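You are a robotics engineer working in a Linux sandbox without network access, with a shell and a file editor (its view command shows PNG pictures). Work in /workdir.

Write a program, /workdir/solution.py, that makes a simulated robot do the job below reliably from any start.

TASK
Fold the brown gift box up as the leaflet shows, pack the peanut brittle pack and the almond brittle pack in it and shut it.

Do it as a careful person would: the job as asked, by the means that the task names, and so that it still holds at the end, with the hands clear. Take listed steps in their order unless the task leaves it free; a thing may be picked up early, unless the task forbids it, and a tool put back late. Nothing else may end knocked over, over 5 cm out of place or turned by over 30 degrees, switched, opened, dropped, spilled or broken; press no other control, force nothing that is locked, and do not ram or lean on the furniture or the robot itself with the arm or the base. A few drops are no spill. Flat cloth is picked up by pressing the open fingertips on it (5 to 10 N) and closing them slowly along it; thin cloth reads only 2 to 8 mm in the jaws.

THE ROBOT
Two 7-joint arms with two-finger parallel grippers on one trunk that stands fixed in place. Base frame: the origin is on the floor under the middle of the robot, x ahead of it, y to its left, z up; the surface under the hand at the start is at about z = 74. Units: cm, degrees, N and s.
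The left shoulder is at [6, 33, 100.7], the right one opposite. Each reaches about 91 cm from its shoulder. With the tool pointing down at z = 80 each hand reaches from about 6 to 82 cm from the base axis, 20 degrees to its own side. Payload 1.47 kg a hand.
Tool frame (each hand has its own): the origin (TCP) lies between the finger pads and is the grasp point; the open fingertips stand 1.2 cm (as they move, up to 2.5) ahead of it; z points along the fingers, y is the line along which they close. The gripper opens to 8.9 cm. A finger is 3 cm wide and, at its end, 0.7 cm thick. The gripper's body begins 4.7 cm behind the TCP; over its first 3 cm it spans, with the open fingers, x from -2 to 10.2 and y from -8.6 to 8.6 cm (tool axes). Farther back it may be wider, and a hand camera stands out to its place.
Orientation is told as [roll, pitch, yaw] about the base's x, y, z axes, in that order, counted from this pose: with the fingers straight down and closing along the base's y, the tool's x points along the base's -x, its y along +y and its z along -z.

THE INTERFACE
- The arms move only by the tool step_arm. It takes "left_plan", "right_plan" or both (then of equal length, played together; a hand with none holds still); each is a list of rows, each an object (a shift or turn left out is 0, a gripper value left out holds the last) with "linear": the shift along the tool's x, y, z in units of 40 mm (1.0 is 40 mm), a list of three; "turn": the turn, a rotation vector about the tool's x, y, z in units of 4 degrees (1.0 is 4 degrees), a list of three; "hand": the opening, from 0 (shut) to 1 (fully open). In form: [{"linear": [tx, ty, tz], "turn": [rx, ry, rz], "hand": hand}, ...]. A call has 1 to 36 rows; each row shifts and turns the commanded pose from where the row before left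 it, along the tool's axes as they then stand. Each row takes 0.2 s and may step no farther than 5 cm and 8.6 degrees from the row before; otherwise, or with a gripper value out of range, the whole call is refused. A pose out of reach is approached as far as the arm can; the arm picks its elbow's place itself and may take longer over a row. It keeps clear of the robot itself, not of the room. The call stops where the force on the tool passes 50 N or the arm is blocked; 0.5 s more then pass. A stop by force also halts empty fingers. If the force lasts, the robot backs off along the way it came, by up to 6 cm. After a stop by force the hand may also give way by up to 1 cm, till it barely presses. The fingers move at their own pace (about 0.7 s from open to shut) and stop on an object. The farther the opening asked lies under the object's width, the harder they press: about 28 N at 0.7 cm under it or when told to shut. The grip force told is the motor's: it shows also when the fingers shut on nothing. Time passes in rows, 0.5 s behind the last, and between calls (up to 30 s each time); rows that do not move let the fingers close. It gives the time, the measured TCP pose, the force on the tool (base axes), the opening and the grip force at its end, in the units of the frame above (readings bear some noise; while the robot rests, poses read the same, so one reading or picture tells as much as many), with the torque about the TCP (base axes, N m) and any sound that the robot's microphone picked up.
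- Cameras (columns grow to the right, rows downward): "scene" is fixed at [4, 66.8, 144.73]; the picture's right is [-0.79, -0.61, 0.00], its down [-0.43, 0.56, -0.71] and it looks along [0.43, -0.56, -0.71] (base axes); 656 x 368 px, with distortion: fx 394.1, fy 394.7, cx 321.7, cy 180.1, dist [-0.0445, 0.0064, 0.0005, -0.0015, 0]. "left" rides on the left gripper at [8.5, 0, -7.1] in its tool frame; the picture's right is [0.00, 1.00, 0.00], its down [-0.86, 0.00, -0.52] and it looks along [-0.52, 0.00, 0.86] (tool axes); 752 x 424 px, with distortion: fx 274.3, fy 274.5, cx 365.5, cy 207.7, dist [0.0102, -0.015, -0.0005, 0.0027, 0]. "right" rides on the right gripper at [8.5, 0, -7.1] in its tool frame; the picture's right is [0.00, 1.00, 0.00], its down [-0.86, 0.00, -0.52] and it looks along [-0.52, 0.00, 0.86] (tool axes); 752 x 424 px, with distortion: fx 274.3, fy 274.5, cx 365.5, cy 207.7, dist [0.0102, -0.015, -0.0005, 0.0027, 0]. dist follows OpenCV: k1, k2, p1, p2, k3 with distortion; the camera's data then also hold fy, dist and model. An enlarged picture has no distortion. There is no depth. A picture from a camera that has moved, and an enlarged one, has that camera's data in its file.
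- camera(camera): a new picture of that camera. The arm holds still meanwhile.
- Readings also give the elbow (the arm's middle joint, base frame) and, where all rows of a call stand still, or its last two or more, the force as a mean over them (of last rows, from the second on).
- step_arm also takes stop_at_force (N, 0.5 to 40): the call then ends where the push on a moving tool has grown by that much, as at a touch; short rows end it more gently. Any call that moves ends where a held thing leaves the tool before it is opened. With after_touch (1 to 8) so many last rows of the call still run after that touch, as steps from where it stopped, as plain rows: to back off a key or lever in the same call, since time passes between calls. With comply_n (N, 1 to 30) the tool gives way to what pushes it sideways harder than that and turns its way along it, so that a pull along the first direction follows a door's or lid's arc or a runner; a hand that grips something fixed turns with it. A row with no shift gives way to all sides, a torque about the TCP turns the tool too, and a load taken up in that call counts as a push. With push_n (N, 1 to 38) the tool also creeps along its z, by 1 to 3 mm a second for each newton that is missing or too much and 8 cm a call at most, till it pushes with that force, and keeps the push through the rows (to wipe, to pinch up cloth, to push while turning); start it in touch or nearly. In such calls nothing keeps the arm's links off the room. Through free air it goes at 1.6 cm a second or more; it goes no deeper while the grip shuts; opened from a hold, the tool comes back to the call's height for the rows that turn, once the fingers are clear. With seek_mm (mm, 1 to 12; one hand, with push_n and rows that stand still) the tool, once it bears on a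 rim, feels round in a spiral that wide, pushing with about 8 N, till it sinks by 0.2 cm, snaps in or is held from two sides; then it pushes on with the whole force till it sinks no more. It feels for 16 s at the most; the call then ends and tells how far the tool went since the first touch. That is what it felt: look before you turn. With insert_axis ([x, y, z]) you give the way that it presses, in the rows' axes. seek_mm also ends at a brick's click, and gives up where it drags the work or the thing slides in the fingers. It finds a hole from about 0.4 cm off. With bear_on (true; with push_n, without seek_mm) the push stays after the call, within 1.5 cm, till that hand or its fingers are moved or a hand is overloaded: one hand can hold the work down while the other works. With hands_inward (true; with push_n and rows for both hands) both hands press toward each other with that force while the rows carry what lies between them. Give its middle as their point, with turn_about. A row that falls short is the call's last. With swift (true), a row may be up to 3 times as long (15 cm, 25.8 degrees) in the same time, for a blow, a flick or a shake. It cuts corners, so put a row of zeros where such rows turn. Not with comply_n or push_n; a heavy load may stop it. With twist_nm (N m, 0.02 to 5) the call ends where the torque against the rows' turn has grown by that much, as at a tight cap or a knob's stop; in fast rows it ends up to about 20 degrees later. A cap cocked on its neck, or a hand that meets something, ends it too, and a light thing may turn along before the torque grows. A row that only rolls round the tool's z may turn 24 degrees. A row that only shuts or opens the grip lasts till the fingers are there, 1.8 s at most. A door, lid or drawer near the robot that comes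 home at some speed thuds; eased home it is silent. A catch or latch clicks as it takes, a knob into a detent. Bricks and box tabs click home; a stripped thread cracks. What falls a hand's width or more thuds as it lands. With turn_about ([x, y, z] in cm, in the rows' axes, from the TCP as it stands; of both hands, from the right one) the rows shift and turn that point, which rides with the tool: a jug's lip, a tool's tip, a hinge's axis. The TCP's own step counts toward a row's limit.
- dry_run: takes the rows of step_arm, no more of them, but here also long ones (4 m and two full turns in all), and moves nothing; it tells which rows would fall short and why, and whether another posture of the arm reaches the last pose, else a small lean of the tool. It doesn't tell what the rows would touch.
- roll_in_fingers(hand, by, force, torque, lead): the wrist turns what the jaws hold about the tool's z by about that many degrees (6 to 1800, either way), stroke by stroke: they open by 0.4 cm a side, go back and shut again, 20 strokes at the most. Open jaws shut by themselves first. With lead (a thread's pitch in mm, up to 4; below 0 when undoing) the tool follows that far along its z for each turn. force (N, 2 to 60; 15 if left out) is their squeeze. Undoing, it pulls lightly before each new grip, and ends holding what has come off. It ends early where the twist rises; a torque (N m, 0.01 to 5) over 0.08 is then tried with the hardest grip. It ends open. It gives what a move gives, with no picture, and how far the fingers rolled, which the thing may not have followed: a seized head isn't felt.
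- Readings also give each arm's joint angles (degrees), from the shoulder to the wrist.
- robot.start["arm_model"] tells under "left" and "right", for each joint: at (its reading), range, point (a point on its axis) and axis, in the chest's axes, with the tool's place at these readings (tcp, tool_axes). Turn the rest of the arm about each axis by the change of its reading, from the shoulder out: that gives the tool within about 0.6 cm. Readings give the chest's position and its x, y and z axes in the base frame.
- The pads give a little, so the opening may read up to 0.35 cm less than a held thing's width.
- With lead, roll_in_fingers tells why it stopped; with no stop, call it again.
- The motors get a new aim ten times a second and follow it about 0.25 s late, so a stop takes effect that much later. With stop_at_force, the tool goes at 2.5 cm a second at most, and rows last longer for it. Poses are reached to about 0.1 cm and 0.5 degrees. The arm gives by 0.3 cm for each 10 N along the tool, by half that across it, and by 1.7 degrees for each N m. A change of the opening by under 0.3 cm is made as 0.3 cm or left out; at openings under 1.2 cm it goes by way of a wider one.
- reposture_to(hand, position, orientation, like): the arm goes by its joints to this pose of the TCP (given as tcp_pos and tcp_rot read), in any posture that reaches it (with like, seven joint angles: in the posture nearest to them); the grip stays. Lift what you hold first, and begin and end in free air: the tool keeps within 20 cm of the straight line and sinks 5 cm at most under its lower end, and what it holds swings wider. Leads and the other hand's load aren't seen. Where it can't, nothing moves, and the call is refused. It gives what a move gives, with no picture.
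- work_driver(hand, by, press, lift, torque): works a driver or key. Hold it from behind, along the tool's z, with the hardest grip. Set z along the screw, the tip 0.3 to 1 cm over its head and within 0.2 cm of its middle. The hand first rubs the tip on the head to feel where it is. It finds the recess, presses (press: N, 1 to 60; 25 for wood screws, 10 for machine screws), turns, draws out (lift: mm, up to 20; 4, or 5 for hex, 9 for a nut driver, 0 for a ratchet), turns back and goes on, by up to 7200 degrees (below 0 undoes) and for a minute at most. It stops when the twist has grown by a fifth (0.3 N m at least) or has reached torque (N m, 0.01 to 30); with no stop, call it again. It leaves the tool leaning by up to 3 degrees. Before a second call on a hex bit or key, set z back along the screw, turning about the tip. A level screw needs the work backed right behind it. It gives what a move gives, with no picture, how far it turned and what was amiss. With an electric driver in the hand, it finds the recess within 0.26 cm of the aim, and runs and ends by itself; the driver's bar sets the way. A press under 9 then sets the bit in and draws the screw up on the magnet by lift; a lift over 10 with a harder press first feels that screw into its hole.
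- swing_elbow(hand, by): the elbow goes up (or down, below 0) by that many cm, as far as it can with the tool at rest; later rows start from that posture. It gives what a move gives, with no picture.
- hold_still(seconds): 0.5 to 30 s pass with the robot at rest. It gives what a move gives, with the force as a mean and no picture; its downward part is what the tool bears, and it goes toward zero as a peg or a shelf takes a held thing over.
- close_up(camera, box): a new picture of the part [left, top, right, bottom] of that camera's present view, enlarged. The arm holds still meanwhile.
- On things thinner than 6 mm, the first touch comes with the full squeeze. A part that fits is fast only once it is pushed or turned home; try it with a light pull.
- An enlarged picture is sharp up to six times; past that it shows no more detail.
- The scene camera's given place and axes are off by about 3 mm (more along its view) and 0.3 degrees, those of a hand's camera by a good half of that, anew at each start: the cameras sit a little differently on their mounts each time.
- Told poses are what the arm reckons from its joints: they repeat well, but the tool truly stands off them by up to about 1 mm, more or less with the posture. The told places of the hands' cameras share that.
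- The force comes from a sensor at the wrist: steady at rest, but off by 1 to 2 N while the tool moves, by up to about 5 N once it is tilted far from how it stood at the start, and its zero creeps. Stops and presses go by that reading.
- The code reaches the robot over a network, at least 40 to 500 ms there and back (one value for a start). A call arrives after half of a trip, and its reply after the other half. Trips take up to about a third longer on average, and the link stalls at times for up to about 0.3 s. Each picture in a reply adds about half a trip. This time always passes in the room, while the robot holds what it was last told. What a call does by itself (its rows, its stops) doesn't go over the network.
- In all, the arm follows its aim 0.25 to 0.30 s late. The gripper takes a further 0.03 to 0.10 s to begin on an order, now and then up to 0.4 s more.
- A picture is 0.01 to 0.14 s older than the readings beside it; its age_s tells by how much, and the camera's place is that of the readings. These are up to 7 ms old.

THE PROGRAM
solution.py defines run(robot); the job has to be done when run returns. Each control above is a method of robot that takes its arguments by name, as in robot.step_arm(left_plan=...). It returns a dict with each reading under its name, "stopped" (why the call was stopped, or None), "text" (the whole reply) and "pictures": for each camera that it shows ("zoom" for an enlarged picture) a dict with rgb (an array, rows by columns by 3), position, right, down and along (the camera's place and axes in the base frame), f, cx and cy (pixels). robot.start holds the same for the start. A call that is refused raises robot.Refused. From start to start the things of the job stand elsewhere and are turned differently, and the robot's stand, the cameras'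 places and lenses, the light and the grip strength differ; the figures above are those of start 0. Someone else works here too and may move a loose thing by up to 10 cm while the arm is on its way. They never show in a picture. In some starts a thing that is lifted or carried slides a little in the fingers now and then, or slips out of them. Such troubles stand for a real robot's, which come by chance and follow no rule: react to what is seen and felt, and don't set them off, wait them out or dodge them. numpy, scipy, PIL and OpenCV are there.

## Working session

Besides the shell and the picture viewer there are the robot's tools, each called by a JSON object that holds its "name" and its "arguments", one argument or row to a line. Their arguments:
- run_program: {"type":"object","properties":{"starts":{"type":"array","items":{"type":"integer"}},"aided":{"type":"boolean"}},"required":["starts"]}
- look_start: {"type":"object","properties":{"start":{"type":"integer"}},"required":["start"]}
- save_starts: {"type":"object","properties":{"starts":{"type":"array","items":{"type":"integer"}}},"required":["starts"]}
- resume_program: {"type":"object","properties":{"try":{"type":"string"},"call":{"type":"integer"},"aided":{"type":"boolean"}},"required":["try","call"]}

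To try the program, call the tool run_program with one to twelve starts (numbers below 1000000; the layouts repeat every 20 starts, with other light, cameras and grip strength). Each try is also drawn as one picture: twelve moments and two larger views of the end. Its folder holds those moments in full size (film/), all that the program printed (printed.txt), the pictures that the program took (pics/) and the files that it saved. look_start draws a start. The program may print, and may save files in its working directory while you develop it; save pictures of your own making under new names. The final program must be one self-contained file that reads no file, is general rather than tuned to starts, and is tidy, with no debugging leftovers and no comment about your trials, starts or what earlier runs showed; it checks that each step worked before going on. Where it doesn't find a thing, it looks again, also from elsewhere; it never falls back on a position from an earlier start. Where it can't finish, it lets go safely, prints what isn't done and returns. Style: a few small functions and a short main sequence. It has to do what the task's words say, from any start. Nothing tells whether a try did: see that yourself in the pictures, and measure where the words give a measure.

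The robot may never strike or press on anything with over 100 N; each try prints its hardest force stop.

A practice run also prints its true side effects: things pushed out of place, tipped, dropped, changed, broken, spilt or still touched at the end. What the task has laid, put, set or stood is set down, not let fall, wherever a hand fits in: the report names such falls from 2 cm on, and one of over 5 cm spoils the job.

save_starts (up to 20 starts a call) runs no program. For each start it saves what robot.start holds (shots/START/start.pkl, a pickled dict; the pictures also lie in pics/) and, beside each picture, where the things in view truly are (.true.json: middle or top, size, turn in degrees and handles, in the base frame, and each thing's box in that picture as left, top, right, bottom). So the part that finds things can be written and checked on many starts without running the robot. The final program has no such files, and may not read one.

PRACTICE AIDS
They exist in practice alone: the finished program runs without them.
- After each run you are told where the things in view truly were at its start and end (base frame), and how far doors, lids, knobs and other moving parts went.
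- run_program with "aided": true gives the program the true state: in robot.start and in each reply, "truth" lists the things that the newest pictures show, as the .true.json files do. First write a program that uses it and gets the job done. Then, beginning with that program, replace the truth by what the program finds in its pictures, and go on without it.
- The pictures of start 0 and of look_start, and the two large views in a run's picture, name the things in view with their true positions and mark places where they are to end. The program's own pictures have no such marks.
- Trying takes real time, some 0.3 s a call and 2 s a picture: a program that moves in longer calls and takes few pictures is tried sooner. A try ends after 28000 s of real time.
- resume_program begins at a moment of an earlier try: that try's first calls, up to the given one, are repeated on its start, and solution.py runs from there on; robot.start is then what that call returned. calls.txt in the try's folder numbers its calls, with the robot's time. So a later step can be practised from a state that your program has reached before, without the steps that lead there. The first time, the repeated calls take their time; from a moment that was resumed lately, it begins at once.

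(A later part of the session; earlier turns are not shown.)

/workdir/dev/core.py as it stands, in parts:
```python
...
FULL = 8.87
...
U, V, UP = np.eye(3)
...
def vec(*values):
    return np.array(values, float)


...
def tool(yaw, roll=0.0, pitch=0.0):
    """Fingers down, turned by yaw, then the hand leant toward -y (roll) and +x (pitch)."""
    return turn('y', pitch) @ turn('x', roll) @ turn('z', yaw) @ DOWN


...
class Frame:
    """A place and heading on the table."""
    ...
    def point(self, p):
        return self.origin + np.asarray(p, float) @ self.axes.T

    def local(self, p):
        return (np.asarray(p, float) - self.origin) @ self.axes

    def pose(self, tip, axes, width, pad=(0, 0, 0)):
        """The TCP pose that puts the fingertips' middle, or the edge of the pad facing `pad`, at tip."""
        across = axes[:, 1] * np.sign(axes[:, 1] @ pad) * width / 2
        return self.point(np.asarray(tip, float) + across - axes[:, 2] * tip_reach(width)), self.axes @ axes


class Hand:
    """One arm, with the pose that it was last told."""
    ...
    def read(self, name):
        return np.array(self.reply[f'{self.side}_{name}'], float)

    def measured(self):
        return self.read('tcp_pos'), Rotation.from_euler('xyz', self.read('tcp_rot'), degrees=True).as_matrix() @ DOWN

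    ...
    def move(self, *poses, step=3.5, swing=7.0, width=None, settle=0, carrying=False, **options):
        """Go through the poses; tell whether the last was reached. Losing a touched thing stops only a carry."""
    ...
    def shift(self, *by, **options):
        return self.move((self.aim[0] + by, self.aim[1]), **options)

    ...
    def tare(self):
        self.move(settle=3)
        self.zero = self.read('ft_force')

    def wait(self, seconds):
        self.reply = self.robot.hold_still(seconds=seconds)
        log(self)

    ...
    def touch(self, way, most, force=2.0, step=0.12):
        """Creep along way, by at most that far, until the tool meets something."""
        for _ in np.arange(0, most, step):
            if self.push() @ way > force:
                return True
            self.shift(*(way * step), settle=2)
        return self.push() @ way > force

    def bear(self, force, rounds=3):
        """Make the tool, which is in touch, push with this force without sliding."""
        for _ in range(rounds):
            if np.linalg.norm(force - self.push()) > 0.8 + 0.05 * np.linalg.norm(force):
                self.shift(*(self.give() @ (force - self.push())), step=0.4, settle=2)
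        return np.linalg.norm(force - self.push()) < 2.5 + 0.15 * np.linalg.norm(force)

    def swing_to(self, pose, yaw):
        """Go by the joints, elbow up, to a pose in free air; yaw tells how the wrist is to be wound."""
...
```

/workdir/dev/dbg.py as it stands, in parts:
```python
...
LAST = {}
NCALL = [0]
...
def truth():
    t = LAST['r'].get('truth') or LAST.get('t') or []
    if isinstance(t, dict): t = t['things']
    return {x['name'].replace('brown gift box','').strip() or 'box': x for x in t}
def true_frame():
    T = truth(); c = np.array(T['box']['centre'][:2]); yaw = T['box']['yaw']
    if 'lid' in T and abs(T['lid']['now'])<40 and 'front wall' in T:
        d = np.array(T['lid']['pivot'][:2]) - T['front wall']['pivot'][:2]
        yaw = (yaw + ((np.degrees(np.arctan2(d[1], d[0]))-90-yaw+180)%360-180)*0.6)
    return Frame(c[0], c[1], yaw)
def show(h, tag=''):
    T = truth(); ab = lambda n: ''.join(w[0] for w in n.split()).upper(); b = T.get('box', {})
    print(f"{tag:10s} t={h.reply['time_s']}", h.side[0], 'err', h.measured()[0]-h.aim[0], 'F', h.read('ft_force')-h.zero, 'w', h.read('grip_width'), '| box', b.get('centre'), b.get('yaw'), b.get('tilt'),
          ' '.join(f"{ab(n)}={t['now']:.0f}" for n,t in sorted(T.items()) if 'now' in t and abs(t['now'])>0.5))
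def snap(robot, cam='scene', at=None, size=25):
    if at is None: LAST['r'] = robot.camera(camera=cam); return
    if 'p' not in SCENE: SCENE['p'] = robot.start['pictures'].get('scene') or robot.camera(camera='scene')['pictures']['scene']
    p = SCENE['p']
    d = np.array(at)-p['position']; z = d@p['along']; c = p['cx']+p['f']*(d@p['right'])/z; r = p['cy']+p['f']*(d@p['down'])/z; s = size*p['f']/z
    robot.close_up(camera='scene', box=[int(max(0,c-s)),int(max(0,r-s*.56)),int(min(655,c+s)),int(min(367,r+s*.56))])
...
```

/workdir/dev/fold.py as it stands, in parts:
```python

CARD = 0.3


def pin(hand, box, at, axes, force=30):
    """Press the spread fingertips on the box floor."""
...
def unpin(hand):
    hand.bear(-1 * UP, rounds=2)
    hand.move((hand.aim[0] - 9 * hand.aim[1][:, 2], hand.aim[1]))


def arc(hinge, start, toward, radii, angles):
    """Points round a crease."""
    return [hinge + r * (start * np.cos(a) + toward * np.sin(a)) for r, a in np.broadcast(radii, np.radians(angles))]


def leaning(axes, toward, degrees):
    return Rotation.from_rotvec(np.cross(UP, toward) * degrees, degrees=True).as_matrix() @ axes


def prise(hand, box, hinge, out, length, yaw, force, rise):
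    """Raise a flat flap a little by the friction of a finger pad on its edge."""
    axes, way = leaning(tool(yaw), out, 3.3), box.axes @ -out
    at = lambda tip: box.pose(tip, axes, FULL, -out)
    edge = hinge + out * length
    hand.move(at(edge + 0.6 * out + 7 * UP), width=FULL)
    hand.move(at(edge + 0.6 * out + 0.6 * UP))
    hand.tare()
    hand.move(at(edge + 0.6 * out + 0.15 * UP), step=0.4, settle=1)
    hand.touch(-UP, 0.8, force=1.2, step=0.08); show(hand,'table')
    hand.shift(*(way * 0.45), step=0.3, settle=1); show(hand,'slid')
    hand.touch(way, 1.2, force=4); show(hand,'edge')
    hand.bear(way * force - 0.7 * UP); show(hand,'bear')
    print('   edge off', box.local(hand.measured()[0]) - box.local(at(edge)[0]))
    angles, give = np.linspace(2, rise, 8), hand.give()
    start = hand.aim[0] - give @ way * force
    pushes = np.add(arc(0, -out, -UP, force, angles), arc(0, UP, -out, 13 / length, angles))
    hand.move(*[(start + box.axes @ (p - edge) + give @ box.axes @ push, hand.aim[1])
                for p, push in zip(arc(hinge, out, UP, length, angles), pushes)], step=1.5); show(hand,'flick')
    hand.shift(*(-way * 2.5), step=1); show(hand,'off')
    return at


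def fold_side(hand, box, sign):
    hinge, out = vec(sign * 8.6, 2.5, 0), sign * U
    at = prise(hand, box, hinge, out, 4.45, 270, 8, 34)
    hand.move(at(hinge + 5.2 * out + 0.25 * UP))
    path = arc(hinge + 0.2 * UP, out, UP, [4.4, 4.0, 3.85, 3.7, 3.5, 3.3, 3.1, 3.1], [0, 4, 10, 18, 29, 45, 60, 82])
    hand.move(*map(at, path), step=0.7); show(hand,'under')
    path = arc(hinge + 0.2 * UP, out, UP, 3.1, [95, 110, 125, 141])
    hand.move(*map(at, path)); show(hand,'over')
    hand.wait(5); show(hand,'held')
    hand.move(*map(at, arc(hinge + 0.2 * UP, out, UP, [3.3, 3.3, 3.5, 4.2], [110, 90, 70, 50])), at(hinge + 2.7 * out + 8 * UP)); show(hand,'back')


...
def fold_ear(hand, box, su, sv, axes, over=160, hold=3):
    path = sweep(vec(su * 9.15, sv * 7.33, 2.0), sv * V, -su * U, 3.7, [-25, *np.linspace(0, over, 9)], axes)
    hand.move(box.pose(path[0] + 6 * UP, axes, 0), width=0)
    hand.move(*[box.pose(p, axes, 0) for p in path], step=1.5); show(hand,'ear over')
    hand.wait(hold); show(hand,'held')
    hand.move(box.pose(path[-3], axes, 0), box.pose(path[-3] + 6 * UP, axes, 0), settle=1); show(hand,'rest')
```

```bash
cd /workdir; cat $(ls -d runs/* | tail -1)/printed.txt | cut -c1-200
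```

```text
lean 3.3 jaw 8.87 N 8 skew 0: table z -0.01 f0 [-1.   0.  -1.4] z1-z0 -0.01 f1 [-8.4 -1.   0. ]
     [ 0.05 -0.01  0.05] [-8.7 -1.2  0.2] [ 0.01 -0.08  0.02] 1.3
     [0.02 0.01 0.11] [-8.6 -1.2  0.4] [-0.01 -0.08  0.03] 2.0
     [0.03 0.   0.14] [-7.4 -1.   0.3] [-0.01 -0.04  0.03] 2.3
     [0.03 0.01 0.23] [-7.6 -1.1  0.7] [-0.03 -0.03  0.03] 3.5
     [0.03 0.   0.26] [-5.6 -1.8  0.7] [-0.03  0.01  0.05] 3.7
     [-0.   -0.01  0.38] [-5.6 -1.8  1.2] [-0.01  0.01  0.06] 4.9
lean 3.3 jaw 8.87 N 8 skew 6: table z 0.01 f0 [-0.7 -0.2 -1.7] z1-z0 0.00 f1 [-8.1 -0.6 -0.3]
     [0.14 0.02 0.03] [-8.3 -0.5  0.5] [-0.04 -0.04 -0.15] 1.7
     [0.15 0.01 0.11] [-6.5 -0.9  0.6] [-0.02 -0.02 -0.09] 2.6
     [0.14 0.02 0.14] [-6.5 -1.   0.8] [-0.02 -0.01 -0.08] 2.9
     [0.15 0.03 0.25] [-4.8 -0.9  0.5] [-0.04 -0.04 -0.06] 4.3
     [0.14 0.03 0.3 ] [-5.4 -0.8  1.3] [-0.06  0.01 -0.08] 4.9
     [0.13 0.03 0.34] [-5.4 -0.8  1.4] [-0.06 -0.01 -0.08] 5.5
lean 8 jaw 4.4 N 8 skew 0: table z 0.07 f0 [ 0.5 -0.1 -1.6] z1-z0 -0.06 f1 [-7.5 -0.4 -1.3]
     [-0.09  0.03  0.02] [-6.5 -1.2 -0.7] [-0.03 -0.19  0.02] 0.7
     [-0.09  0.03  0.06] [-6.9 -1.   0.4] [-0.02 -0.15  0.03] 1.2
     [-0.1   0.04  0.12] [-6.9 -1.1  0.4] [-0.03 -0.16  0.03] 1.9
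     [-0.06  0.05  0.21] [-5.7 -0.8  0.7] [-0.01 -0.11  0.02] 3.1
     [-0.06  0.04  0.28] [-5.3 -0.9  1.1] [-0.02 -0.13  0.03] 3.9
     [-0.07  0.05  0.39] [-4.9 -1.8  1.1] [-0.01 -0.1   0.04] 5.0
lean 4 jaw 7.5 N 8 skew 0: table z -0.03 f0 [ 0.3 -0.1 -2.5] z1-z0 -0.04 f1 [-7.9 -0.5 -0.5]
     [-0.11  0.04 -0.06] [-8.  -1.2  0.3] [-0.01 -0.1   0.04] 1.3
     [-0.09  0.04  0.  ] [-6.5 -1.1  0.7] [-0.03 -0.09  0.03] 1.7
     [-0.12  0.04  0.01] [-6.5 -1.1  0.9] [-0.03 -0.08  0.04] 2.0
     [-0.12  0.05  0.13] [-6.5 -1.   1.3] [-0.02 -0.07  0.04] 3.4
     [-0.13  0.03  0.2 ] [-6.4 -0.9  1.5] [-0.01 -0.09  0.03] 4.8
     [-0.11  0.02  0.25] [-5.1 -1.7  1.4] [-0.02 -0.05  0.06] 5.1
lean 8 jaw 4.4 N 8 skew 6: table z 0.07 f0 [ 0.6 -0.3 -2.2] z1-z0 -0.04 f1 [-7.5 -0.1 -1.2]
     [-0.01  0.04  0.04] [-8.4  0.   0.6] [-0.03 -0.18 -0.14] 1.2
     [0.01 0.05 0.12] [-7.9 -1.   0.8] [-0.03 -0.18 -0.11] 2.0
     [0.03 0.04 0.15] [-6.4 -0.8  0.5] [-0.03 -0.17 -0.1 ] 2.4
     [0.   0.04 0.24] [-6.3 -0.7  1.1] [-0.02 -0.16 -0.1 ] 3.6
     [-0.01  0.05  0.32] [-6.4 -0.8  1.4] [-0.05 -0.15 -0.09] 4.7
     [-0.03  0.07  0.41] [-6.5 -0.7  1.5] [-0.02 -0.14 -0.1 ] 5.8
```

```bash
cd /workdir; cat > dev/e1.py <<'E'
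def trial(hand, box, hinge, out, length, yaw, force, lean, jaw, da, ff):
    axes, way = leaning(tool(yaw), out, lean), box.axes @ -out
    at = lambda tip: box.pose(tip, axes, jaw, -out)
    edge = hinge + out * length
    hand.move(at(edge + 0.6 * out + 1.5 * UP), width=jaw, settle=2)
    hand.move(at(edge + 0.4 * out + 0.6 * UP))
    hand.tare()
    hand.move(at(edge + 0.4 * out + 0.1 * UP), step=0.4, settle=1)
    hand.touch(-UP, 0.8, force=1.2, step=0.08); z0=hand.measured()[0][2]; f0=hand.push()
    hand.shift(*(way * 0.4), step=0.3, settle=1)
    hand.touch(way, 1.2, force=4.5)
    hand.bear(way * force - 0.7 * UP); z1=hand.measured()[0][2]; f1=hand.push()
    print(f'lean {lean} jaw {jaw} N {force} da {da} ff {ff}: table z {z0-at(edge)[0][2]:.2f} f0 {f0} z1-z0 {z1-z0:.2f} f1 {f1}')
    angles, give = np.arange(min(da,2), 11.5, da), hand.give()
    start = hand.aim[0] - give @ way * force
    pushes = np.add(arc(0, -out, -UP, force, angles), arc(0, UP, -out, 13 / length * (1 if ff else np.minimum(angles/13,1)), angles))
    hand.move(*[(start + box.axes @ (p - edge) + give @ box.axes @ push, hand.aim[1])
                for p, push in zip(arc(hinge, out, UP, length, angles), pushes)], step=1.5)
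    print('    ', box.local(hand.measured()[0])-box.local(at(edge)[0]), hand.push(), truth()['right side']['now'])
    hand.shift(*(-way * 1.2), step=1)
def run(robot):
    L = Hand(robot,'left'); LAST['r']=robot.start
    box = Frame(48.0,19.1,2.95)
    L.move(settle=1)
    for N,lean,jaw,da,ff in ((8,3.3,8.87,4.6,1),(8,3.3,8.87,4.6,0),(8,3.3,8.87,3,0),(8,3.3,8.87,1.5,0),(8,3.3,8.87,4.6,1),(5,3.3,8.87,1,0)):
        trial(L, box, vec(8.6,2.5,0), U, 4.45, 270, N, lean, jaw, da, ff)
E
cat dev/core.py dev/dbg.py dev/fold.py dev/e1.py > solution.py
```

```text
(no output)
```

{"name": "resume_program", "arguments": {
  "try": "runs/019_start4",
  "call": 13,
  "aided": true
}}

```text
start 4: the program ran to its end; ended at 116 s after 76 calls; force stops 0; side effects: gift box is still touched; picture: runs/021_start4/film.png
truly, at the start (base frame, cm): brown gift box middle [48.0, 19.1, 74.1], turned 3.0 degrees; peanut brittle pack middle [43.7, -24.6, 75.7], turned 22.0 degrees; brown gift box inside top [48.0, 19.2, 74.3], turned 3.0 degrees; almond brittle pack middle [52.4, -21.2, 75.7], turned 22.0 degrees; brittle board middle [48.1, -22.9, 74.4], turned 22.0 degrees; brown gift box left side middle [37.1, 18.5, 74.1], turned to 0.0 degrees (shut 90.0, open 0.0); brown gift box front wall middle [48.5, 9.2, 74.1], turned to -0.0 degrees (shut 90.0, open 0.0); brown gift box left front ear middle [37.6, 8.4, 74.1], turned to -0.0 degrees (shut 90.0, open 0.0); brown gift box wall top middle [48.6, 6.6, 74.1], turned to -0.0 degrees (shut 90.0, open 0.0); brown gift box back wall middle [47.5, 29.0, 74.1], turned to -0.0 degrees (shut 90.0, open 0.0); brown gift box left back ear middle [36.6, 28.4, 74.1], turned to 0.0 degrees (shut 90.0, open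 0.0); brown gift box inner wall middle [48.8, 4.0, 74.1], turned to 0.0 degrees (shut 90.0, open 0.0); brown gift box right side middle [58.9, 19.6, 74.1], turned to 0.0 degrees (shut 90.0, open 0.0); brown gift box right front ear middle [59.4, 9.5, 74.1], turned to -0.0 degrees (shut 90.0, open 0.0); brown gift box right back ear middle [58.4, 29.5, 74.1], turned to 0.0 degrees (shut 90.0, open 0.0); brown gift box lid middle [47.0, 38.4, 74.1], turned to 0.0 degrees (shut 90.0, open 0.0)
truly, at the end (base frame, cm): brown gift box middle [47.9, 19.1, 74.1], turned 3.0 degrees; peanut brittle pack middle [43.7, -24.6, 75.7], turned 22.0 degrees; brown gift box inside top [47.9, 19.3, 74.3], turned 3.0 degrees; almond brittle pack middle [52.4, -21.2, 75.7], turned 22.0 degrees; brown gift box right side middle [58.8, 19.7, 74.2], turned to 0.2 degrees (shut 90.0, open 0.0); brown gift box front wall middle [48.5, 9.2, 74.1], turned to 0.0 degrees (shut 90.0, open 0.0); brown gift box right back ear middle [58.2, 29.6, 74.2], turned to 0.0 degrees (shut 90.0, open 0.0); brown gift box wall top middle [48.7, 6.6, 74.1], turned to -0.0 degrees (shut 90.0, open 0.0); brown gift box inner wall middle [48.8, 4.1, 74.2], turned to -0.0 degrees (shut 90.0, open 0.0); brown gift box left side middle [37.0, 18.5, 74.1], turned to 0.0 degrees (shut 90.0, open 0.0); brown gift box back wall middle [47.4, 29.0, 74.1], turned to 0.0 degrees (shut 90.0, open 0.0); brown gift box left front ear middle [37.6, 8.3, 74.2], turned to 0.0 degrees (shut 90.0, open 0.0); brown gift box right front ear middle [59.4, 9.6, 74.2], turned to 0.0 degrees (shut 90.0, open 0.0); brown gift box right lid wing middle [56.7, 39.2, 74.1], turned to 0.0 degrees (shut 90.0, open 0.0); brown gift box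 left back ear middle [36.5, 28.3, 74.1], turned to 0.0 degrees (shut 90.0, open 0.0); brown gift box lid middle [46.8, 38.4, 74.1], turned to -0.0 degrees (shut 90.0, open 0.0)
truly, parts that move: brown gift box left side turns from 90 (shut) to 0 (open) degrees: 0 at the start, 0 to 0 on the way, 0 at the end; brown gift box front wall turns from 90 (shut) to 0 (open) degrees: -0 at the start, -0 to -0 on the way, 0 at the end; brown gift box left front ear turns from 90 (shut) to 0 (open) degrees: -0 at the start, -0 to -0 on the way, 0 at the end; brown gift box wall top turns from 90 (shut) to 0 (open) degrees: -0 at the start, -0 to -0 on the way, -0 at the end; brown gift box back wall turns from 90 (shut) to 0 (open) degrees: -0 at the start, -0 to -0 on the way, 0 at the end; brown gift box left back ear turns from 90 (shut) to 0 (open) degrees: 0 at the start, 0 to 0 on the way, 0 at the end; brown gift box inner wall turns from 90 (shut) to 0 (open) degrees: 0 at the start, 0 to 0 on the way, -0 at the end; brown gift box right side turns from 90 (shut) to 0 (open) degrees: 0 at the start, 0 to 10.9 on the way, 0.2 at the end
lean 3.3 jaw 8.87 N 8 da 4.6 ff 1: table z -0.01 f0 [ 0.3 -0.1 -1.8] z1-z0 -0.06 f1 [-7.4 -0.4 -1.6]
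     [-0.07 -0.    0.72] [-9.2 -0.3  1.6] 10.0
lean 3.3 jaw 8.87 N 8 da 4.6 ff 0: table z 0.00 f0 [-0.2 -0.3 -1.3] z1-z0 -0.07 f1 [-7.5 -0.8 -0.9]
     [-0.09  0.02  0.75] [-9.2 -0.5  1.9] 10.9
lean 3.3 jaw 8.87 N 8 da 3 ff 0: table z 0.00 f0 [-0.7 -0.2 -1.7] z1-z0 -0.06 f1 [-6.5 -0.4 -2.1]
     [-0.07  0.03  0.65] [-8.2  0.1  2. ] 8.9
lean 3.3 jaw 8.87 N 8 da 1.5 ff 0: table z -0.01 f0 [ 0.5 -0.3 -1.9] z1-z0 -0.01 f1 [-8.7 -0.9  0. ]
     [-0.11  0.03  0.69] [-8.9 -1.   1.8] 9.9
lean 3.3 jaw 8.87 N 8 da 4.6 ff 1: table z -0.05 f0 [ 0.2 -0.5 -2.9] z1-z0 0.01 f1 [-8.1 -1.3 -0.2]
     [-0.14  0.02  0.75] [-8.7 -1.2  2.1] 10.5
lean 3.3 jaw 8.87 N 5 da 1 ff 0: table z -0.02 f0 [-0.3 -0.4 -1.3] z1-z0 -0.01 f1 [-5.  -0.3 -0.3]
     [-0.11  0.01  0.72] [-6.1  0.2  2.1] 9.5
```

```bash
cd /workdir; cat > dev/e1.py <<'E'
def trial(hand, box, hinge, out, length, yaw, force, lean, jaw, name):
    axes, way = leaning(tool(yaw), out, lean), box.axes @ -out
    at = lambda tip: box.pose(tip, axes, jaw, -out)
    edge = hinge + out * length
    hand.move(at(edge + 0.6 * out + 7 * UP), width=jaw, settle=2)
    hand.move(at(edge + 0.4 * out + 0.6 * UP))
    hand.tare()
    hand.move(at(edge + 0.4 * out + 0.1 * UP), step=0.4, settle=1)
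    hand.touch(-UP, 0.8, force=1.2, step=0.08); z0=hand.measured()[0][2]; f0=hand.push()
    hand.shift(*(way * 0.4), step=0.3, settle=1)
    hand.touch(way, 1.2, force=4.5)
    hand.bear(way * force - 0.7 * UP); z1=hand.measured()[0][2]; f1=hand.push()
    print(f'lean {lean} jaw {jaw} N {force}: table z {z0-at(edge)[0][2]:.2f} f0 {f0} z1-z0 {z1-z0:.2f} f1 {f1}')
    angles, give = np.arange(4, 50, 3.0), hand.give()
    start = hand.aim[0] - give @ way * force
    pushes = np.add(arc(0, -out, -UP, force, angles), arc(0, UP, -out, 13 / length * np.minimum(angles/13,1), angles))
    for p, push in zip(arc(hinge, out, UP, length, angles), pushes):
        hand.move((start + box.axes @ (p - edge) + give @ box.axes @ push, hand.aim[1]))
        a=truth()[name]['now']; F=hand.push()@box.axes; d=arc(0,out,UP,1,[a,a+90]); tip=box.local(hand.measured()[0])-box.local(at(hinge)[0])
        print('    ', a, 'tip along/normal %.2f %.2f'%(tip@d[0], tip@d[1]), F, 'N %.1f T %.1f'%(-F@d[0], F@d[1]), hand.read('wrist_torque'))
        if np.linalg.norm(F)<1.5: break
    hand.shift(*(-way * 2.2), step=1); hand.shift(0,0,8); show(hand)
def run(robot):
    L = Hand(robot,'left'); LAST['r']=robot.start
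    box = Frame(48.0,19.1,2.95)
    L.move(settle=1)
    trial(L, box, vec(8.6,2.5,0), U, 4.45, 270, 7, 3.3, FULL, 'right side')
    L.move(box.pose((10,8,10), tool(270), FULL), box.pose((-10,8,10), tool(270), FULL))
    trial(L, box, vec(-8.6,2.5,0), -U, 4.45, 270, 10, 3.3, FULL, 'left side')
E
cat dev/core.py dev/dbg.py dev/fold.py dev/e1.py > solution.py
```

```text
(no output)
```

{"name": "resume_program", "arguments": {
  "try": "runs/019_start4",
  "call": 13,
  "aided": true
}}

```text
start 4: the program ran to its end; ended at 68 s after 38 calls; force stops 0; side effects: gift box is still touched; picture: runs/022_start4/film.png
truly, at the start (base frame, cm): brown gift box middle [48.0, 19.1, 74.1], turned 3.0 degrees; peanut brittle pack middle [43.7, -24.6, 75.7], turned 22.0 degrees; brown gift box inside top [48.0, 19.2, 74.3], turned 3.0 degrees; almond brittle pack middle [52.4, -21.2, 75.7], turned 22.0 degrees; brittle board middle [48.1, -22.9, 74.4], turned 22.0 degrees; brown gift box left side middle [37.1, 18.5, 74.1], turned to 0.0 degrees (shut 90.0, open 0.0); brown gift box front wall middle [48.5, 9.2, 74.1], turned to -0.0 degrees (shut 90.0, open 0.0); brown gift box left front ear middle [37.6, 8.4, 74.1], turned to -0.0 degrees (shut 90.0, open 0.0); brown gift box wall top middle [48.6, 6.6, 74.1], turned to -0.0 degrees (shut 90.0, open 0.0); brown gift box back wall middle [47.5, 29.0, 74.1], turned to -0.0 degrees (shut 90.0, open 0.0); brown gift box left back ear middle [36.6, 28.4, 74.1], turned to 0.0 degrees (shut 90.0, open 0.0); brown gift box inner wall middle [48.8, 4.0, 74.1], turned to 0.0 degrees (shut 90.0, open 0.0); brown gift box right side middle [58.9, 19.6, 74.1], turned to 0.0 degrees (shut 90.0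, open 0.0); brown gift box right front ear middle [59.4, 9.5, 74.1], turned to -0.0 degrees (shut 90.0, open 0.0); brown gift box right back ear middle [58.4, 29.5, 74.1], turned to 0.0 degrees (shut 90.0, open 0.0); brown gift box lid middle [47.0, 38.4, 74.1], turned to 0.0 degrees (shut 90.0, open 0.0)
truly, at the end (base frame, cm): brown gift box middle [48.2, 19.1, 74.1], turned 3.0 degrees; brown gift box inside top [48.2, 19.3, 74.3], turned 3.0 degrees; brown gift box front wall middle [48.6, 9.2, 74.2], turned to 0.1 degrees (shut 90.0, open 0.0); brown gift box wall top middle [48.7, 6.6, 74.2], turned to -0.0 degrees (shut 90.0, open 0.0); brown gift box left side middle [37.3, 18.6, 74.2], turned to 0.0 degrees (shut 90.0, open 0.0); brown gift box inner wall middle [48.8, 4.0, 74.2], turned to -0.0 degrees (shut 90.0, open 0.0); brown gift box right side middle [59.1, 19.6, 74.2], turned to 0.0 degrees (shut 90.0, open 0.0); brown gift box left front ear middle [37.7, 8.4, 74.2], turned to 0.0 degrees (shut 90.0, open 0.0); brown gift box right front ear middle [59.5, 9.4, 74.2], turned to 0.0 degrees (shut 90.0, open 0.0); brown gift box left back ear middle [36.8, 28.4, 74.2], turned to 0.0 degrees (shut 90.0, open 0.0); brown gift box back wall middle [47.7, 29.0, 74.1], turned to 0.0 degrees (shut 90.0, open 0.0); brown gift box right back ear middle [58.6, 29.4, 74.2], turned to 0.0 degrees (shut 90.0, open 0.0); brown gift box left lid wing middle [37.4, 38.2, 74.2], turned to 0.0 degrees (shut 90.0, open 0.0); brown gift box lid middle [47.3, 38.4, 74.1], turned to -0.0 degrees (shut 90.0, open 0.0); brown gift box right lid wing middle [57.2, 39.1, 74.2], turned to 0.0 degrees (shut 90.0, open 0.0); brown gift box lid flap middle [46.9, 47.3, 74.1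], turned to 0.0 degrees (shut 90.0, open 0.0)
truly, parts that move: brown gift box left side turns from 90 (shut) to 0 (open) degrees: 0 at the start, 0 to 12.5 on the way, 0 at the end; brown gift box front wall turns from 90 (shut) to 0 (open) degrees: -0 at the start, -0 to 0.1 on the way, 0.1 at the end; brown gift box left front ear turns from 90 (shut) to 0 (open) degrees: -0 at the start, -0 to -0 on the way, 0 at the end; brown gift box wall top turns from 90 (shut) to 0 (open) degrees: -0 at the start, -0 to -0 on the way, -0 at the end; brown gift box back wall turns from 90 (shut) to 0 (open) degrees: -0 at the start, -0 to -0 on the way, 0 at the end; brown gift box left back ear turns from 90 (shut) to 0 (open) degrees: 0 at the start, 0 to 0 on the way, 0 at the end; brown gift box inner wall turns from 90 (shut) to 0 (open) degrees: 0 at the start, 0 to 0 on the way, -0 at the end; brown gift box right side turns from 90 (shut) to 0 (open) degrees: 0 at the start, 0 to 13.1 on the way, 0 at the end
lean 3.3 jaw 8.87 N 7: table z -0.02 f0 [-0.5 -0.3 -1.4] z1-z0 -0.03 f1 [-7.2  0.1 -0.4]
     3.0 tip along/normal 4.48 -0.02 [-7.78  0.5   0.7 ] N 7.7 T 1.1 [ 0.02 -0.03 -0.02]
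     5.6 tip along/normal 4.48 -0.04 [-7.78  0.5   1.3 ] N 7.6 T 2.1 [-0.01 -0.03 -0.01]
     8.2 tip along/normal 4.46 -0.02 [-7.89  0.41  1.4 ] N 7.6 T 2.5 [-0.01 -0.03 -0.01]
     11.8 tip along/normal 4.46 -0.02 [-7.89  0.41  2.1 ] N 7.3 T 3.7 [-0.03  0.02 -0.01]
     13.1 tip along/normal 4.43 0.07 [-7.58  0.49  1.8 ] N 7.0 T 3.5 [ 0.   -0.01 -0.01]
     0.0 tip along/normal 3.87 1.25 [-0.11 -0.19 -0.1 ] N 0.1 T -0.1 [0.   0.02 0.  ]
           t=44.8 l err [-0.03  0.02 -0.11] F [ 0.   0.2 -0.2] w 8.88 | box [48.0, 19.1, 74.1] 3.0 0 
lean 3.3 jaw 8.87 N 10: table z -0.01 f0 [ 0.5  0.5 -1.6] z1-z0 -0.04 f1 [ 8.9  1.4 -0.2]
     4.6 tip along/normal 4.27 -0.00 [8.56 0.96 1.1 ] N 8.4 T 1.8 [-0.06  0.05  0.01]
     6.7 tip along/normal 4.28 0.00 [8.18 1.28 1.7 ] N 7.9 T 2.6 [0.   0.05 0.01]
     9.1 tip along/normal 4.27 -0.02 [ 7.9  -0.21  1.9 ] N 7.5 T 3.1 [ 0.    0.06 -0.05]
     12.5 tip along/normal 4.25 0.03 [ 7.98 -0.61  2.3 ] N 7.3 T 4.0 [-0.01  0.02 -0.06]
     0.0 tip along/normal 3.51 1.48 [0.11 0.09 0.8 ] N 0.1 T 0.8 [ 0.   -0.01  0.  ]
           t=68.3 l err [ 0.02 -0.03 -0.01] F [ 0.1  0.  -0.5] w 8.88 | box [48.2, 19.1, 74.1] 3.0 0
```

```bash
cd /workdir; python3 - <<'E'
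s=open('dev/fold.py').read()
a=s.index("def prise"); b=s.index("def fold_side")
s=s[:a]+'''def prise(hand, holder, box, hinge, out, length, yaw, force, rise):
    """Raise a flat flap a little by the friction of a finger pad on its edge."""
    axes, way = leaning(tool(yaw), out, 3.3), box.axes @ -out
    at = lambda tip: box.pose(tip, axes, FULL, -out)
    edge = hinge + out * length
    holder.bear(-34 * UP - way * force / 2); show(holder,'brace')
    hand.move(at(edge + 0.6 * out + 7 * UP), width=FULL)
    hand.move(at(edge + 0.6 * out + 0.6 * UP))
    hand.tare()
    hand.move(at(edge + 0.6 * out + 0.15 * UP), step=0.4, settle=1)
    hand.touch(-UP, 0.8, force=1.2, step=0.08); show(hand,'table')
    hand.shift(*(way * 0.45), step=0.3, settle=1); show(hand,'slid')
    hand.touch(way, 1.2, force=4); show(hand,'edge')
    hand.bear(way * force - 1.2 * UP); show(hand,'bear')
    print('   edge off', box.local(hand.measured()[0]) - box.local(at(edge)[0]))
    angles, give = np.linspace(4, rise, 9), hand.give()
    start = hand.aim[0] - give @ way * force
    pushes = np.add(arc(0, -out, -UP, force, angles), arc(0, UP, -out, 16 / length, angles))
    hand.move(*[(start + box.axes @ (p - edge) + give @ box.axes @ push, hand.aim[1])
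                for p, push in zip(arc(hinge, out, UP, length, angles), pushes)], step=1.5); show(hand,'flick')
    hand.shift(*(-way * 3), step=1); show(hand,'off')
    return at


'''+s[b:]
s=s.replace("def fold_side(hand, box, sign)","def fold_side(hand, holder, box, sign)").replace("prise(hand, box, hinge, out, 4.45, 270, 8, 34)","prise(hand, holder, box, hinge, out, 4.45, 270, 14, 34)")
s=s.replace("""    hand.bear(-1 * UP, rounds=2)
    hand.move((hand.aim[0] - 9 * hand.aim[1][:, 2], hand.aim[1]))""","""    hand.bear(-8 * UP, rounds=1)
    hand.shift(*(hand.give() @ UP * 16), step=0.5)
    hand.move((hand.aim[0] - 9 * hand.aim[1][:, 2], hand.aim[1]))""")
open('dev/fold.py','w').write(s)
E
cat > dev/e1.py <<'E'
def run(robot):
    L, R = Hand(robot,'left'), Hand(robot,'right'); LAST['r']=robot.start
    box = true_frame()
    L.swing_to(box.pose((0,12,22), tool(270), FULL), 270)
    R.swing_to(box.pose((0,-10,18), tool(90,25), 6), -270)
    pin(R, box, (0,-3), tool(90,25)); show(R,'pin')
    L.move(box.pose((10,6,12), tool(270), FULL))
    fold_side(L, R, box, 1)
    L.move(box.pose((10,8,10), tool(270), FULL), box.pose((-10,8,10), tool(270), FULL))
    fold_side(L, R, box, -1)
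    R.bear(-15*UP)
    print('CALL', NCALL)
    fold_ear(L, box, -1, 1, tool(270,-15), 160, 3)
    fold_ear(L, box, 1, 1, tool(270,-15), 170, 3)
    snap(robot,'left')
    unpin(R); R.move(box.pose((0,-14,12), tool(90,15), 0)); show(R,'unpin')
    pin(L, box, (0,2), tool(270,-25), 15); show(L,'pin')
    print('CALL', NCALL)
    fold_ear(R, box, -1, -1, tool(90,15), 160, 5)
    fold_ear(R, box, 1, -1, tool(90,15), 170, 5)
    R.move(box.pose((0,-14,10), tool(90,15), 0))
    snap(robot,'right')
    snap(robot,'scene',box.point((0,0,2)),25)
E
cat dev/core.py dev/dbg.py dev/fold.py dev/e1.py > solution.py
```

```text
(no output)
```

{"name": "run_program", "arguments": {
  "starts": [4],
  "aided": true
}}

```text
start 4: the program ran to its end; ended at 171 s after 95 calls; force stops 0; side effects: gift box is still touched; picture: runs/023_start4/film.png
truly, at the start (base frame, cm): brown gift box middle [48.0, 19.1, 74.1], turned 3.0 degrees; peanut brittle pack middle [43.7, -24.6, 75.7], turned 22.0 degrees; brown gift box inside top [48.0, 19.2, 74.3], turned 3.0 degrees; almond brittle pack middle [52.4, -21.2, 75.7], turned 22.0 degrees; brittle board middle [48.1, -22.9, 74.4], turned 22.0 degrees; brown gift box left side middle [37.1, 18.5, 74.1], turned to 0.0 degrees (shut 90.0, open 0.0); brown gift box front wall middle [48.5, 9.2, 74.1], turned to -0.0 degrees (shut 90.0, open 0.0); brown gift box left front ear middle [37.6, 8.4, 74.1], turned to -0.0 degrees (shut 90.0, open 0.0); brown gift box wall top middle [48.6, 6.6, 74.1], turned to -0.0 degrees (shut 90.0, open 0.0); brown gift box back wall middle [47.5, 29.0, 74.1], turned to -0.0 degrees (shut 90.0, open 0.0); brown gift box left back ear middle [36.6, 28.4, 74.1], turned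 to 0.0 degrees (shut 90.0, open 0.0); brown gift box inner wall middle [48.8, 4.0, 74.1], turned to 0.0 degrees (shut 90.0, open 0.0); brown gift box right side middle [58.9, 19.6, 74.1], turned to 0.0 degrees (shut 90.0, open 0.0); brown gift box right front ear middle [59.4, 9.5, 74.1], turned to -0.0 degrees (shut 90.0, open 0.0); brown gift box right back ear middle [58.4, 29.5, 74.1], turned to 0.0 degrees (shut 90.0, open 0.0); brown gift box lid middle [47.0, 38.4, 74.1], turned to 0.0 degrees (shut 90.0, open 0.0)
truly, at the end (base frame, cm): brown gift box middle [47.9, 19.2, 74.1], turned 3.0 degrees; peanut brittle pack middle [43.7, -24.6, 75.7], turned 22.0 degrees; brown gift box inside top [47.9, 19.4, 74.3], turned 3.0 degrees; brown gift box back wall middle [47.5, 29.1, 74.1], turned to 0.0 degrees (shut 90.0, open 0.0); brown gift box left back ear middle [40.6, 26.2, 77.1], turned to 88.9 degrees (shut 90.0, open 0.0); brown gift box right back ear middle [54.9, 26.7, 77.3], turned to 93.7 degrees (shut 90.0, open 0.0); brown gift box left side middle [38.6, 18.8, 76.3], turned to 71.0 degrees (shut 90.0, open 0.0); brown gift box right side middle [57.6, 19.7, 76.2], turned to 64.0 degrees (shut 90.0, open 0.0); brown gift box left front ear middle [41.6, 11.6, 77.2], turned to 90.7 degrees (shut 90.0, open 0.0); brown gift box right front ear middle [55.3, 12.6, 77.4], turned to 96.3 degrees (shut 90.0, open 0.0); brown gift box inner wall middle [48.6, 4.2, 74.2], turned to -0.0 degrees (shut 90.0, open 0.0); brown gift box wall top middle [48.5, 6.7, 74.2], turned to -0.0 degrees (shut 90.0, open 0.0); brown gift box front wall middle [48.4, 9.3, 74.2], turned to 0.0 degrees (shut 90.0, open 0.0); brown gift box lid middle [47.0, 38.5, 74.1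], turned to -0.0 degrees (shut 90.0, open 0.0); brown gift box left lid wing middle [37.1, 38.3, 74.1], turned to 0.0 degrees (shut 90.0, open 0.0); brown gift box right lid wing middle [56.9, 39.3, 74.2], turned to 0.0 degrees (shut 90.0, open 0.0)
truly, parts that move: brown gift box left side turns from 90 (shut) to 0 (open) degrees: 0 at the start, 0 to 132.3 on the way, 71 at the end; brown gift box front wall turns from 90 (shut) to 0 (open) degrees: -0 at the start, -0 to -0 on the way, 0 at the end; brown gift box left front ear turns from 90 (shut) to 0 (open) degrees: -0 at the start, -0 to 155.4 on the way, 90.7 at the end; brown gift box wall top turns from 90 (shut) to 0 (open) degrees: -0 at the start, -0 to -0 on the way, -0 at the end; brown gift box back wall turns from 90 (shut) to 0 (open) degrees: -0 at the start, -0 to -0 on the way, 0 at the end; brown gift box left back ear turns from 90 (shut) to 0 (open) degrees: 0 at the start, 0 to 156.8 on the way, 88.9 at the end; brown gift box inner wall turns from 90 (shut) to 0 (open) degrees: 0 at the start, 0 to 0 on the way, -0 at the end; brown gift box right side turns from 90 (shut) to 0 (open) degrees: 0 at the start, 0 to 127.1 on the way, 64 at the end
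0.15 -0.04 -0.04] F [-3.7  0.1  0.8] w 8.88 | box [48.0, 19.1, 74.1] 3.0 0 LS=83 RS=73
over       t=93.2 l err [-0.52 -0.23  0.36] F [-19.4  -0.7  13.6] w 8.88 | box [48.0, 19.1, 74.1] 3.0 0 LS=132 RS=73
held       t=98.8 l err [-0.49 -0.23  0.35] F [-18.7  -0.8  12.7] w 8.88 | box [48.0, 19.1, 74.1] 3.0 0 LS=132 RS=73
back       t=100.7 l err [-0.02 -0.1   0.07] F [ 0.2  0.2 -0.1] w 8.88 | box [48.0, 19.1, 74.1] 3.0 0 LS=76 RS=73
CALL [61]
ear over   t=110.8 l err [ 0.07 -0.05  0.05] F [0.4 0.6 0.4] w 0.0 | box [48.0, 19.1, 74.1] 3.0 0 LBE=157 LS=71 RS=73
held       t=114.3 l err [ 0.08 -0.03  0.05] F [0.4 0.4 0.6] w 0.0 | box [48.0, 19.1, 74.1] 3.0 0 LBE=156 LS=71 RS=73
rest       t=115.7 l err [0.   0.02 0.09] F [ 0.   0.1 -0.3] w 0.0 | box [48.0, 19.1, 74.1] 3.0 0 LBE=89 LS=71 RS=73
ear over   t=121.6 l err [ 0.03 -0.04  0.09] F [-0.8  0.6 -0.1] w 0.0 | box [48.0, 19.1, 74.1] 3.0 0 LBE=89 LS=71 RBE=165 RS=65
held       t=125.2 l err [ 0.07 -0.    0.12] F [-0.6  0.   0.1] w 0.0 | box [48.0, 19.1, 74.1] 3.0 0 LBE=89 LS=71 RBE=164 RS=64
rest       t=126.5 l err [ 0.02 -0.04  0.15] F [ 0.   0.1 -0.1] w 0.0 | box [48.0, 19.1, 74.1] 3.0 0 LBE=89 LS=71 RBE=94 RS=64
   !! 129.4 right stopped in row 4 (right hand): the held thing left the tool; the commanded pose is now the measured one ['stopped in row 4 (right hand): the held thing left the tool; the commanded pose is now the measured one']
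unpin      t=132.7 r err [-0.06 -0.07  0.01] F [-0.3  0.5 -0.4] w 6.05 | box [47.9, 19.2, 74.2] 3.0 0 LBE=89 LS=71 RBE=94 RS=64
pin        t=143.3 l err [ 0.46 -0.05  0.83] F [ 0.7 -0.1 13.9] w 6.21 | box [47.9, 19.2, 74.1] 3.0 0 LBE=89 LS=71 RBE=94 RS=64
CALL [83]
ear over   t=148.6 r err [0.07 0.01 0.06] F [ 0.6 -0.1 -0.2] w 0.0 | box [47.9, 19.2, 74.1] 3.0 0 LBE=89 LFE=155 LS=71 RBE=94 RS=64
held       t=154.1 r err [ 0.03 -0.01  0.01] F [ 0.5  0.  -0.5] w 0.0 | box [47.9, 19.2, 74.1] 3.0 0 LBE=89 LFE=155 LS=71 RBE=94 RS=64
rest       t=155.5 r err [ 0.02 -0.05 -0.01] F [ 0.2  0.3 -0.7] w 0.0 | box [47.9, 19.2, 74.1] 3.0 0 LBE=89 LFE=91 LS=71 RBE=94 RS=64
ear over   t=161.4 r err [0.01 0.   0.06] F [-0.4  0.3  0. ] w 0.0 | box [47.9, 19.2, 74.1] 3.0 0 LBE=89 LFE=91 LS=71 RBE=94 RFE=165 RS=64
held       t=167.0 r err [-0.01 -0.03  0.03] F [-0.3  0.   0. ] w 0.0 | box [47.9, 19.2, 74.1] 3.0 0 LBE=89 LFE=91 LS=71 RBE=94 RFE=164 RS=64
rest       t=168.4 r err [-0.01 -0.02  0.03] F [ 0.1  0.2 -0.8] w 0.0 | box [47.9, 19.2, 74.1] 3.0 0 LBE=89 LFE=91 LS=71 RBE=94 RFE=96 RS=64
```

```bash
cd /workdir; head -28 $(ls -d runs/* | tail -1)/printed.txt | cut -c1-200
```

```text
pin        t=24.5 r err [0.84 0.63 2.42] F [ 0.9  1.4 28.5] w 6.37 | box [48.0, 19.1, 74.1] 3.0 0 
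brace      t=28.8 r err [0.3  0.9  2.57] F [-6.2  0.2 33.7] w 6.37 | box [48.0, 19.1, 74.1] 3.0 0 
table      t=39.9 l err [-0.   -0.06  0.2 ] F [-0.2  0.5  2.9] w 8.88 | box [48.0, 19.1, 74.1] 3.0 0 
slid       t=41.1 l err [ 0.03 -0.05  0.2 ] F [1.7 0.1 2.3] w 8.88 | box [48.0, 19.1, 74.1] 3.0 0 
edge       t=43.5 l err [0.19 0.   0.2 ] F [ 4.9 -0.2  1.1] w 8.88 | box [48.0, 19.1, 74.1] 3.0 0 
bear       t=46.0 l err [0.85 0.07 0.53] F [13.9  0.8  0.9] w 8.91 | box [48.0, 19.1, 74.1] 3.0 0 
   edge off [ 0.04 -0.03 -0.1 ]
flick      t=48.5 l err [0.92 0.1  0.68] F [14.6  0.7  3.6] w 8.91 | box [48.0, 19.1, 74.1] 3.0 0 RS=33
off        t=49.8 l err [-0.05 -0.    0.04] F [0. 0. 0.] w 8.88 | box [48.0, 19.1, 74.1] 3.0 0 RS=12
under      t=53.8 l err [ 0.23 -0.03  0.22] F [ 3.4 -0.2  1.3] w 8.88 | box [48.0, 19.1, 74.1] 3.0 0 RS=82
over       t=55.1 l err [ 0.57 -0.03  0.59] F [6.2 0.8 6.8] w 8.88 | box [48.0, 19.1, 74.1] 3.0 0 RS=126
held       t=60.7 l err [ 0.5  -0.04  0.53] F [6.2 0.4 5.7] w 8.88 | box [48.0, 19.1, 74.1] 3.0 0 RS=127
back       t=62.5 l err [-0.03 -0.03  0.04] F [ 0.1  0.1 -0.3] w 8.88 | box [48.0, 19.1, 74.1] 3.0 0 RS=73
brace      t=68.6 r err [1.57 0.57 3.02] F [ 5.5 -0.2 33.8] w 6.51 | box [48.0, 19.1, 74.1] 3.0 0 RS=73
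table      t=78.0 l err [ 0.06 -0.05  0.12] F [0.5 1.1 2.5] w 8.88 | box [48.0, 19.1, 74.1] 3.0 0 RS=73
slid       t=79.2 l err [-0.06 -0.08  0.1 ] F [-2.1 -0.7  4. ] w 8.88 | box [48.0, 19.1, 74.1] 3.0 0 RS=73
edge       t=82.9 l err [-0.26 -0.09  0.05] F [-6.  -0.3  4. ] w 8.91 | box [48.0, 19.1, 74.1] 3.0 0 RS=73
bear       t=84.3 l err [-0.84 -0.04 -0.34] F [-12.9  -1.3   1.5] w 8.91 | box [48.0, 19.1, 74.1] 3.0 0 RS=73
   edge off [-0.02 -0.07 -0.08]
flick      t=86.7 l err [-0.71 -0.03 -0.27] F [-11.3  -0.9   1.4] w 8.91 | box [48.0, 19.1, 74.1] 3.0 0 LS=31 RS=73
off        t=87.8 l err [ 0.07 -0.02  0.05] F [0.1 0.1 0.2] w 8.88 | box [48.0, 19.1, 74.1] 3.0 0 LS=10 RS=73
under      t=91.8 l err [-0.15 -0.04 -0.04] F [-3.7  0.1  0.8] w 8.88 | box [48.0, 19.1, 74.1] 3.0 0 LS=83 RS=73
over       t=93.2 l err [-0.52 -0.23  0.36] F [-19.4  -0.7  13.6] w 8.88 | box [48.0, 19.1, 74.1] 3.0 0 LS=132 RS=73
held       t=98.8 l err [-0.49 -0.23  0.35] F [-18.7  -0.8  12.7] w 8.88 | box [48.0, 19.1, 74.1] 3.0 0 LS=132 RS=73
back       t=100.7 l err [-0.02 -0.1   0.07] F [ 0.2  0.2 -0.1] w 8.88 | box [48.0, 19.1, 74.1] 3.0 0 LS=76 RS=73
CALL [61]
ear over   t=110.8 l err [ 0.07 -0.05  0.05] F [0.4 0.6 0.4] w 0.0 | box [48.0, 19.1, 74.1] 3.0 0 LBE=157 LS=71 RS=73
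held       t=114.3 l err [ 0.08 -0.03  0.05] F [0.4 0.4 0.6] w 0.0 | box [48.0, 19.1, 74.1] 3.0 0 LBE=156 LS=71 RS=73
```

```bash
cd /workdir; python3 - <<'E'
s=open('dev/fold.py').read()
a=s.index("def prise")
s=s[:a]+'''def prise(hand, holder, box, hinge, out, length, axes):
    """Bend a flat flap up a little, by the friction of a finger pad on its edge."""
    edge, way, force = hinge + out * length, box.axes @ -out, max(62 / length, 5)
    at = lambda gap, height: box.pose(edge + gap * out + height * UP, axes, FULL, -out)
    holder.bear(-34 * UP - way * force / 2); show(holder,'brace')
    hand.move(at(0.6, 7), width=FULL)
    hand.move(at(0.6, 0.6))
    hand.tare()
    hand.move(at(0.6, 0.15), step=0.4, settle=1)
    hand.touch(-UP, 0.8, force=1.2, step=0.08); show(hand,'table')
    hand.shift(*(way * 0.45), step=0.3, settle=1)
    hand.touch(way, 1.2, force=4); show(hand,'edge')
    hand.bear(way * force - 1.2 * UP); show(hand,'bear')
    print('   edge off', box.local(hand.measured()[0]) - box.local(at(0, 0)[0]))
    angles, give = np.linspace(4, 34, 9), hand.give()
    start = hand.aim[0] - give @ way * force
    pushes = np.add(arc(0, -out, -UP, force, angles), arc(0, UP, -out, 16 / length, angles))
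    hand.move(*[(start + box.axes @ (p - edge) + give @ box.axes @ push, hand.aim[1])
                for p, push in zip(arc(hinge, out, UP, length, angles), pushes)], step=1.5); show(hand,'flick')
    hand.move(at(0.9, 0.55 * length), step=1.5); show(hand,'off')


def raise_flap(hand, holder, box, hinge, out, length, yaw, angle, hold):
    """Fold a flat flap up to this angle and let it spring back."""
    axes = leaning(tool(yaw), out, 3.3)
    at = lambda radii, angles: [box.pose(p, axes, JAW, -out) for p in arc(hinge + 0.25 * UP, out, UP, length + np.array(radii), angles)]
    prise(hand, holder, box, hinge, out, length, axes)
    hand.move(*at([1.5], 25), width=JAW, settle=2)
    hand.move(*at([0.8, 0], 0))
    hand.move(*at([-0.45, -0.6, -0.75, -0.95, -1.15, -1.35], [4, 10, 18, 29, 45, 60]), step=length / 6); show(hand,'under')
    hand.move(*at(-1.35, np.linspace(75, angle, 5))); show(hand,'over')
    hand.wait(hold); show(hand,'held')
    hand.move(*at([-1.2, -1.2, -1, 0], np.linspace(angle, 45, 5)[1:]))
    hand.shift(0, 0, 6); show(hand,'back')


def wrap(hand, frame, hinge, start, toward, axes, radius, gap, hold, first=-25, width=5.2):
    """Push a flap round its crease with one finger, then squeeze it against its panel, which the other one backs."""
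    angles = np.linspace(first, 120, 8)
    path = [frame.pose(p - n * (CARD / 2 + 1.5 * abs(n @ axes[:, 0]) + 0.7 * max(n @ toward, 0)), axes, width, -toward)
            for p, n in zip(arc(hinge, start, toward, radius, angles), arc(0, toward, -start, 1, angles))]
    away = lambda pose: (pose[0] - 6 * pose[1][:, 2], pose[1])
    hand.move(away(path[0]), width=width)
    hand.move(*path, step=1.5); show(hand,'round')
    hand.move(frame.pose(hinge - start * radius - toward * CARD / 2, axes, gap, toward), width=gap, step=0.8, settle=1); show(hand,'squeeze')
    hand.wait(hold); show(hand,'held')
    hand.move(path[-1], width=width, settle=1)
    hand.move(away(hand.aim), settle=1); show(hand,'rest')


def fold_ear(hand, box, su, sv, axes, gap, hold):
    wrap(hand, box, vec(su * 8.75, sv * 7.33, 2.0), sv * V, -su * U, axes, 3.3, gap, hold, first=-35)
'''
s=s.replace("CARD = 0.3\n","CARD = 0.3\nJAW = 4.4\n")
open('dev/fold.py','w').write(s)
E
cat > dev/e1.py <<'E'
def run(robot):
    L, R = Hand(robot,'left'), Hand(robot,'right'); LAST['r']=robot.start
    box = true_frame()
    L.swing_to(box.pose((0,12,22), tool(270), FULL), 270)
    R.swing_to(box.pose((0,-10,18), tool(90,25), 6), -270)
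    pin(R, box, (0,-3), tool(90,25)); show(R,'pin')
    L.move(box.pose((10,8,12), tool(270), FULL))
    raise_flap(L, R, box, vec(8.6,3.5,0), U, 4.45, 270, 148, 6)
    L.move(box.pose((10,9,10), tool(270), FULL), box.pose((-10,9,10), tool(270), FULL))
    raise_flap(L, R, box, vec(-8.6,3.5,0), -U, 4.45, 270, 148, 6)
    R.bear(-15*UP)
    print('CALL', NCALL)
    fold_ear(L, box, -1, 1, tool(270,-15), 2.2, 3)
    fold_ear(L, box, 1, 1, tool(270,-15), 1.6, 3)
    snap(robot,'left')
    unpin(R); R.move(box.pose((0,-14,12), tool(90,15), 0)); show(R,'unpin')
    pin(L, box, (0,2), tool(270,-25), 15); show(L,'pin')
    print('CALL', NCALL)
    fold_ear(R, box, -1, -1, tool(90,15), 2.2, 3)
    fold_ear(R, box, 1, -1, tool(90,15), 2.6, 3)
    R.move(box.pose((0,-15,12), tool(180), 0))
    print('CALL', NCALL)
    snap(robot,'right')
    raise_flap(R, L, box, vec(0,-7.65,0), -V, 9.3, 180, 100, 2)
    snap(robot,'right')
    snap(robot,'scene',box.point((0,0,2)),25)
E
cat dev/core.py dev/dbg.py dev/fold.py dev/e1.py > solution.py
```

```text
(no output)
```

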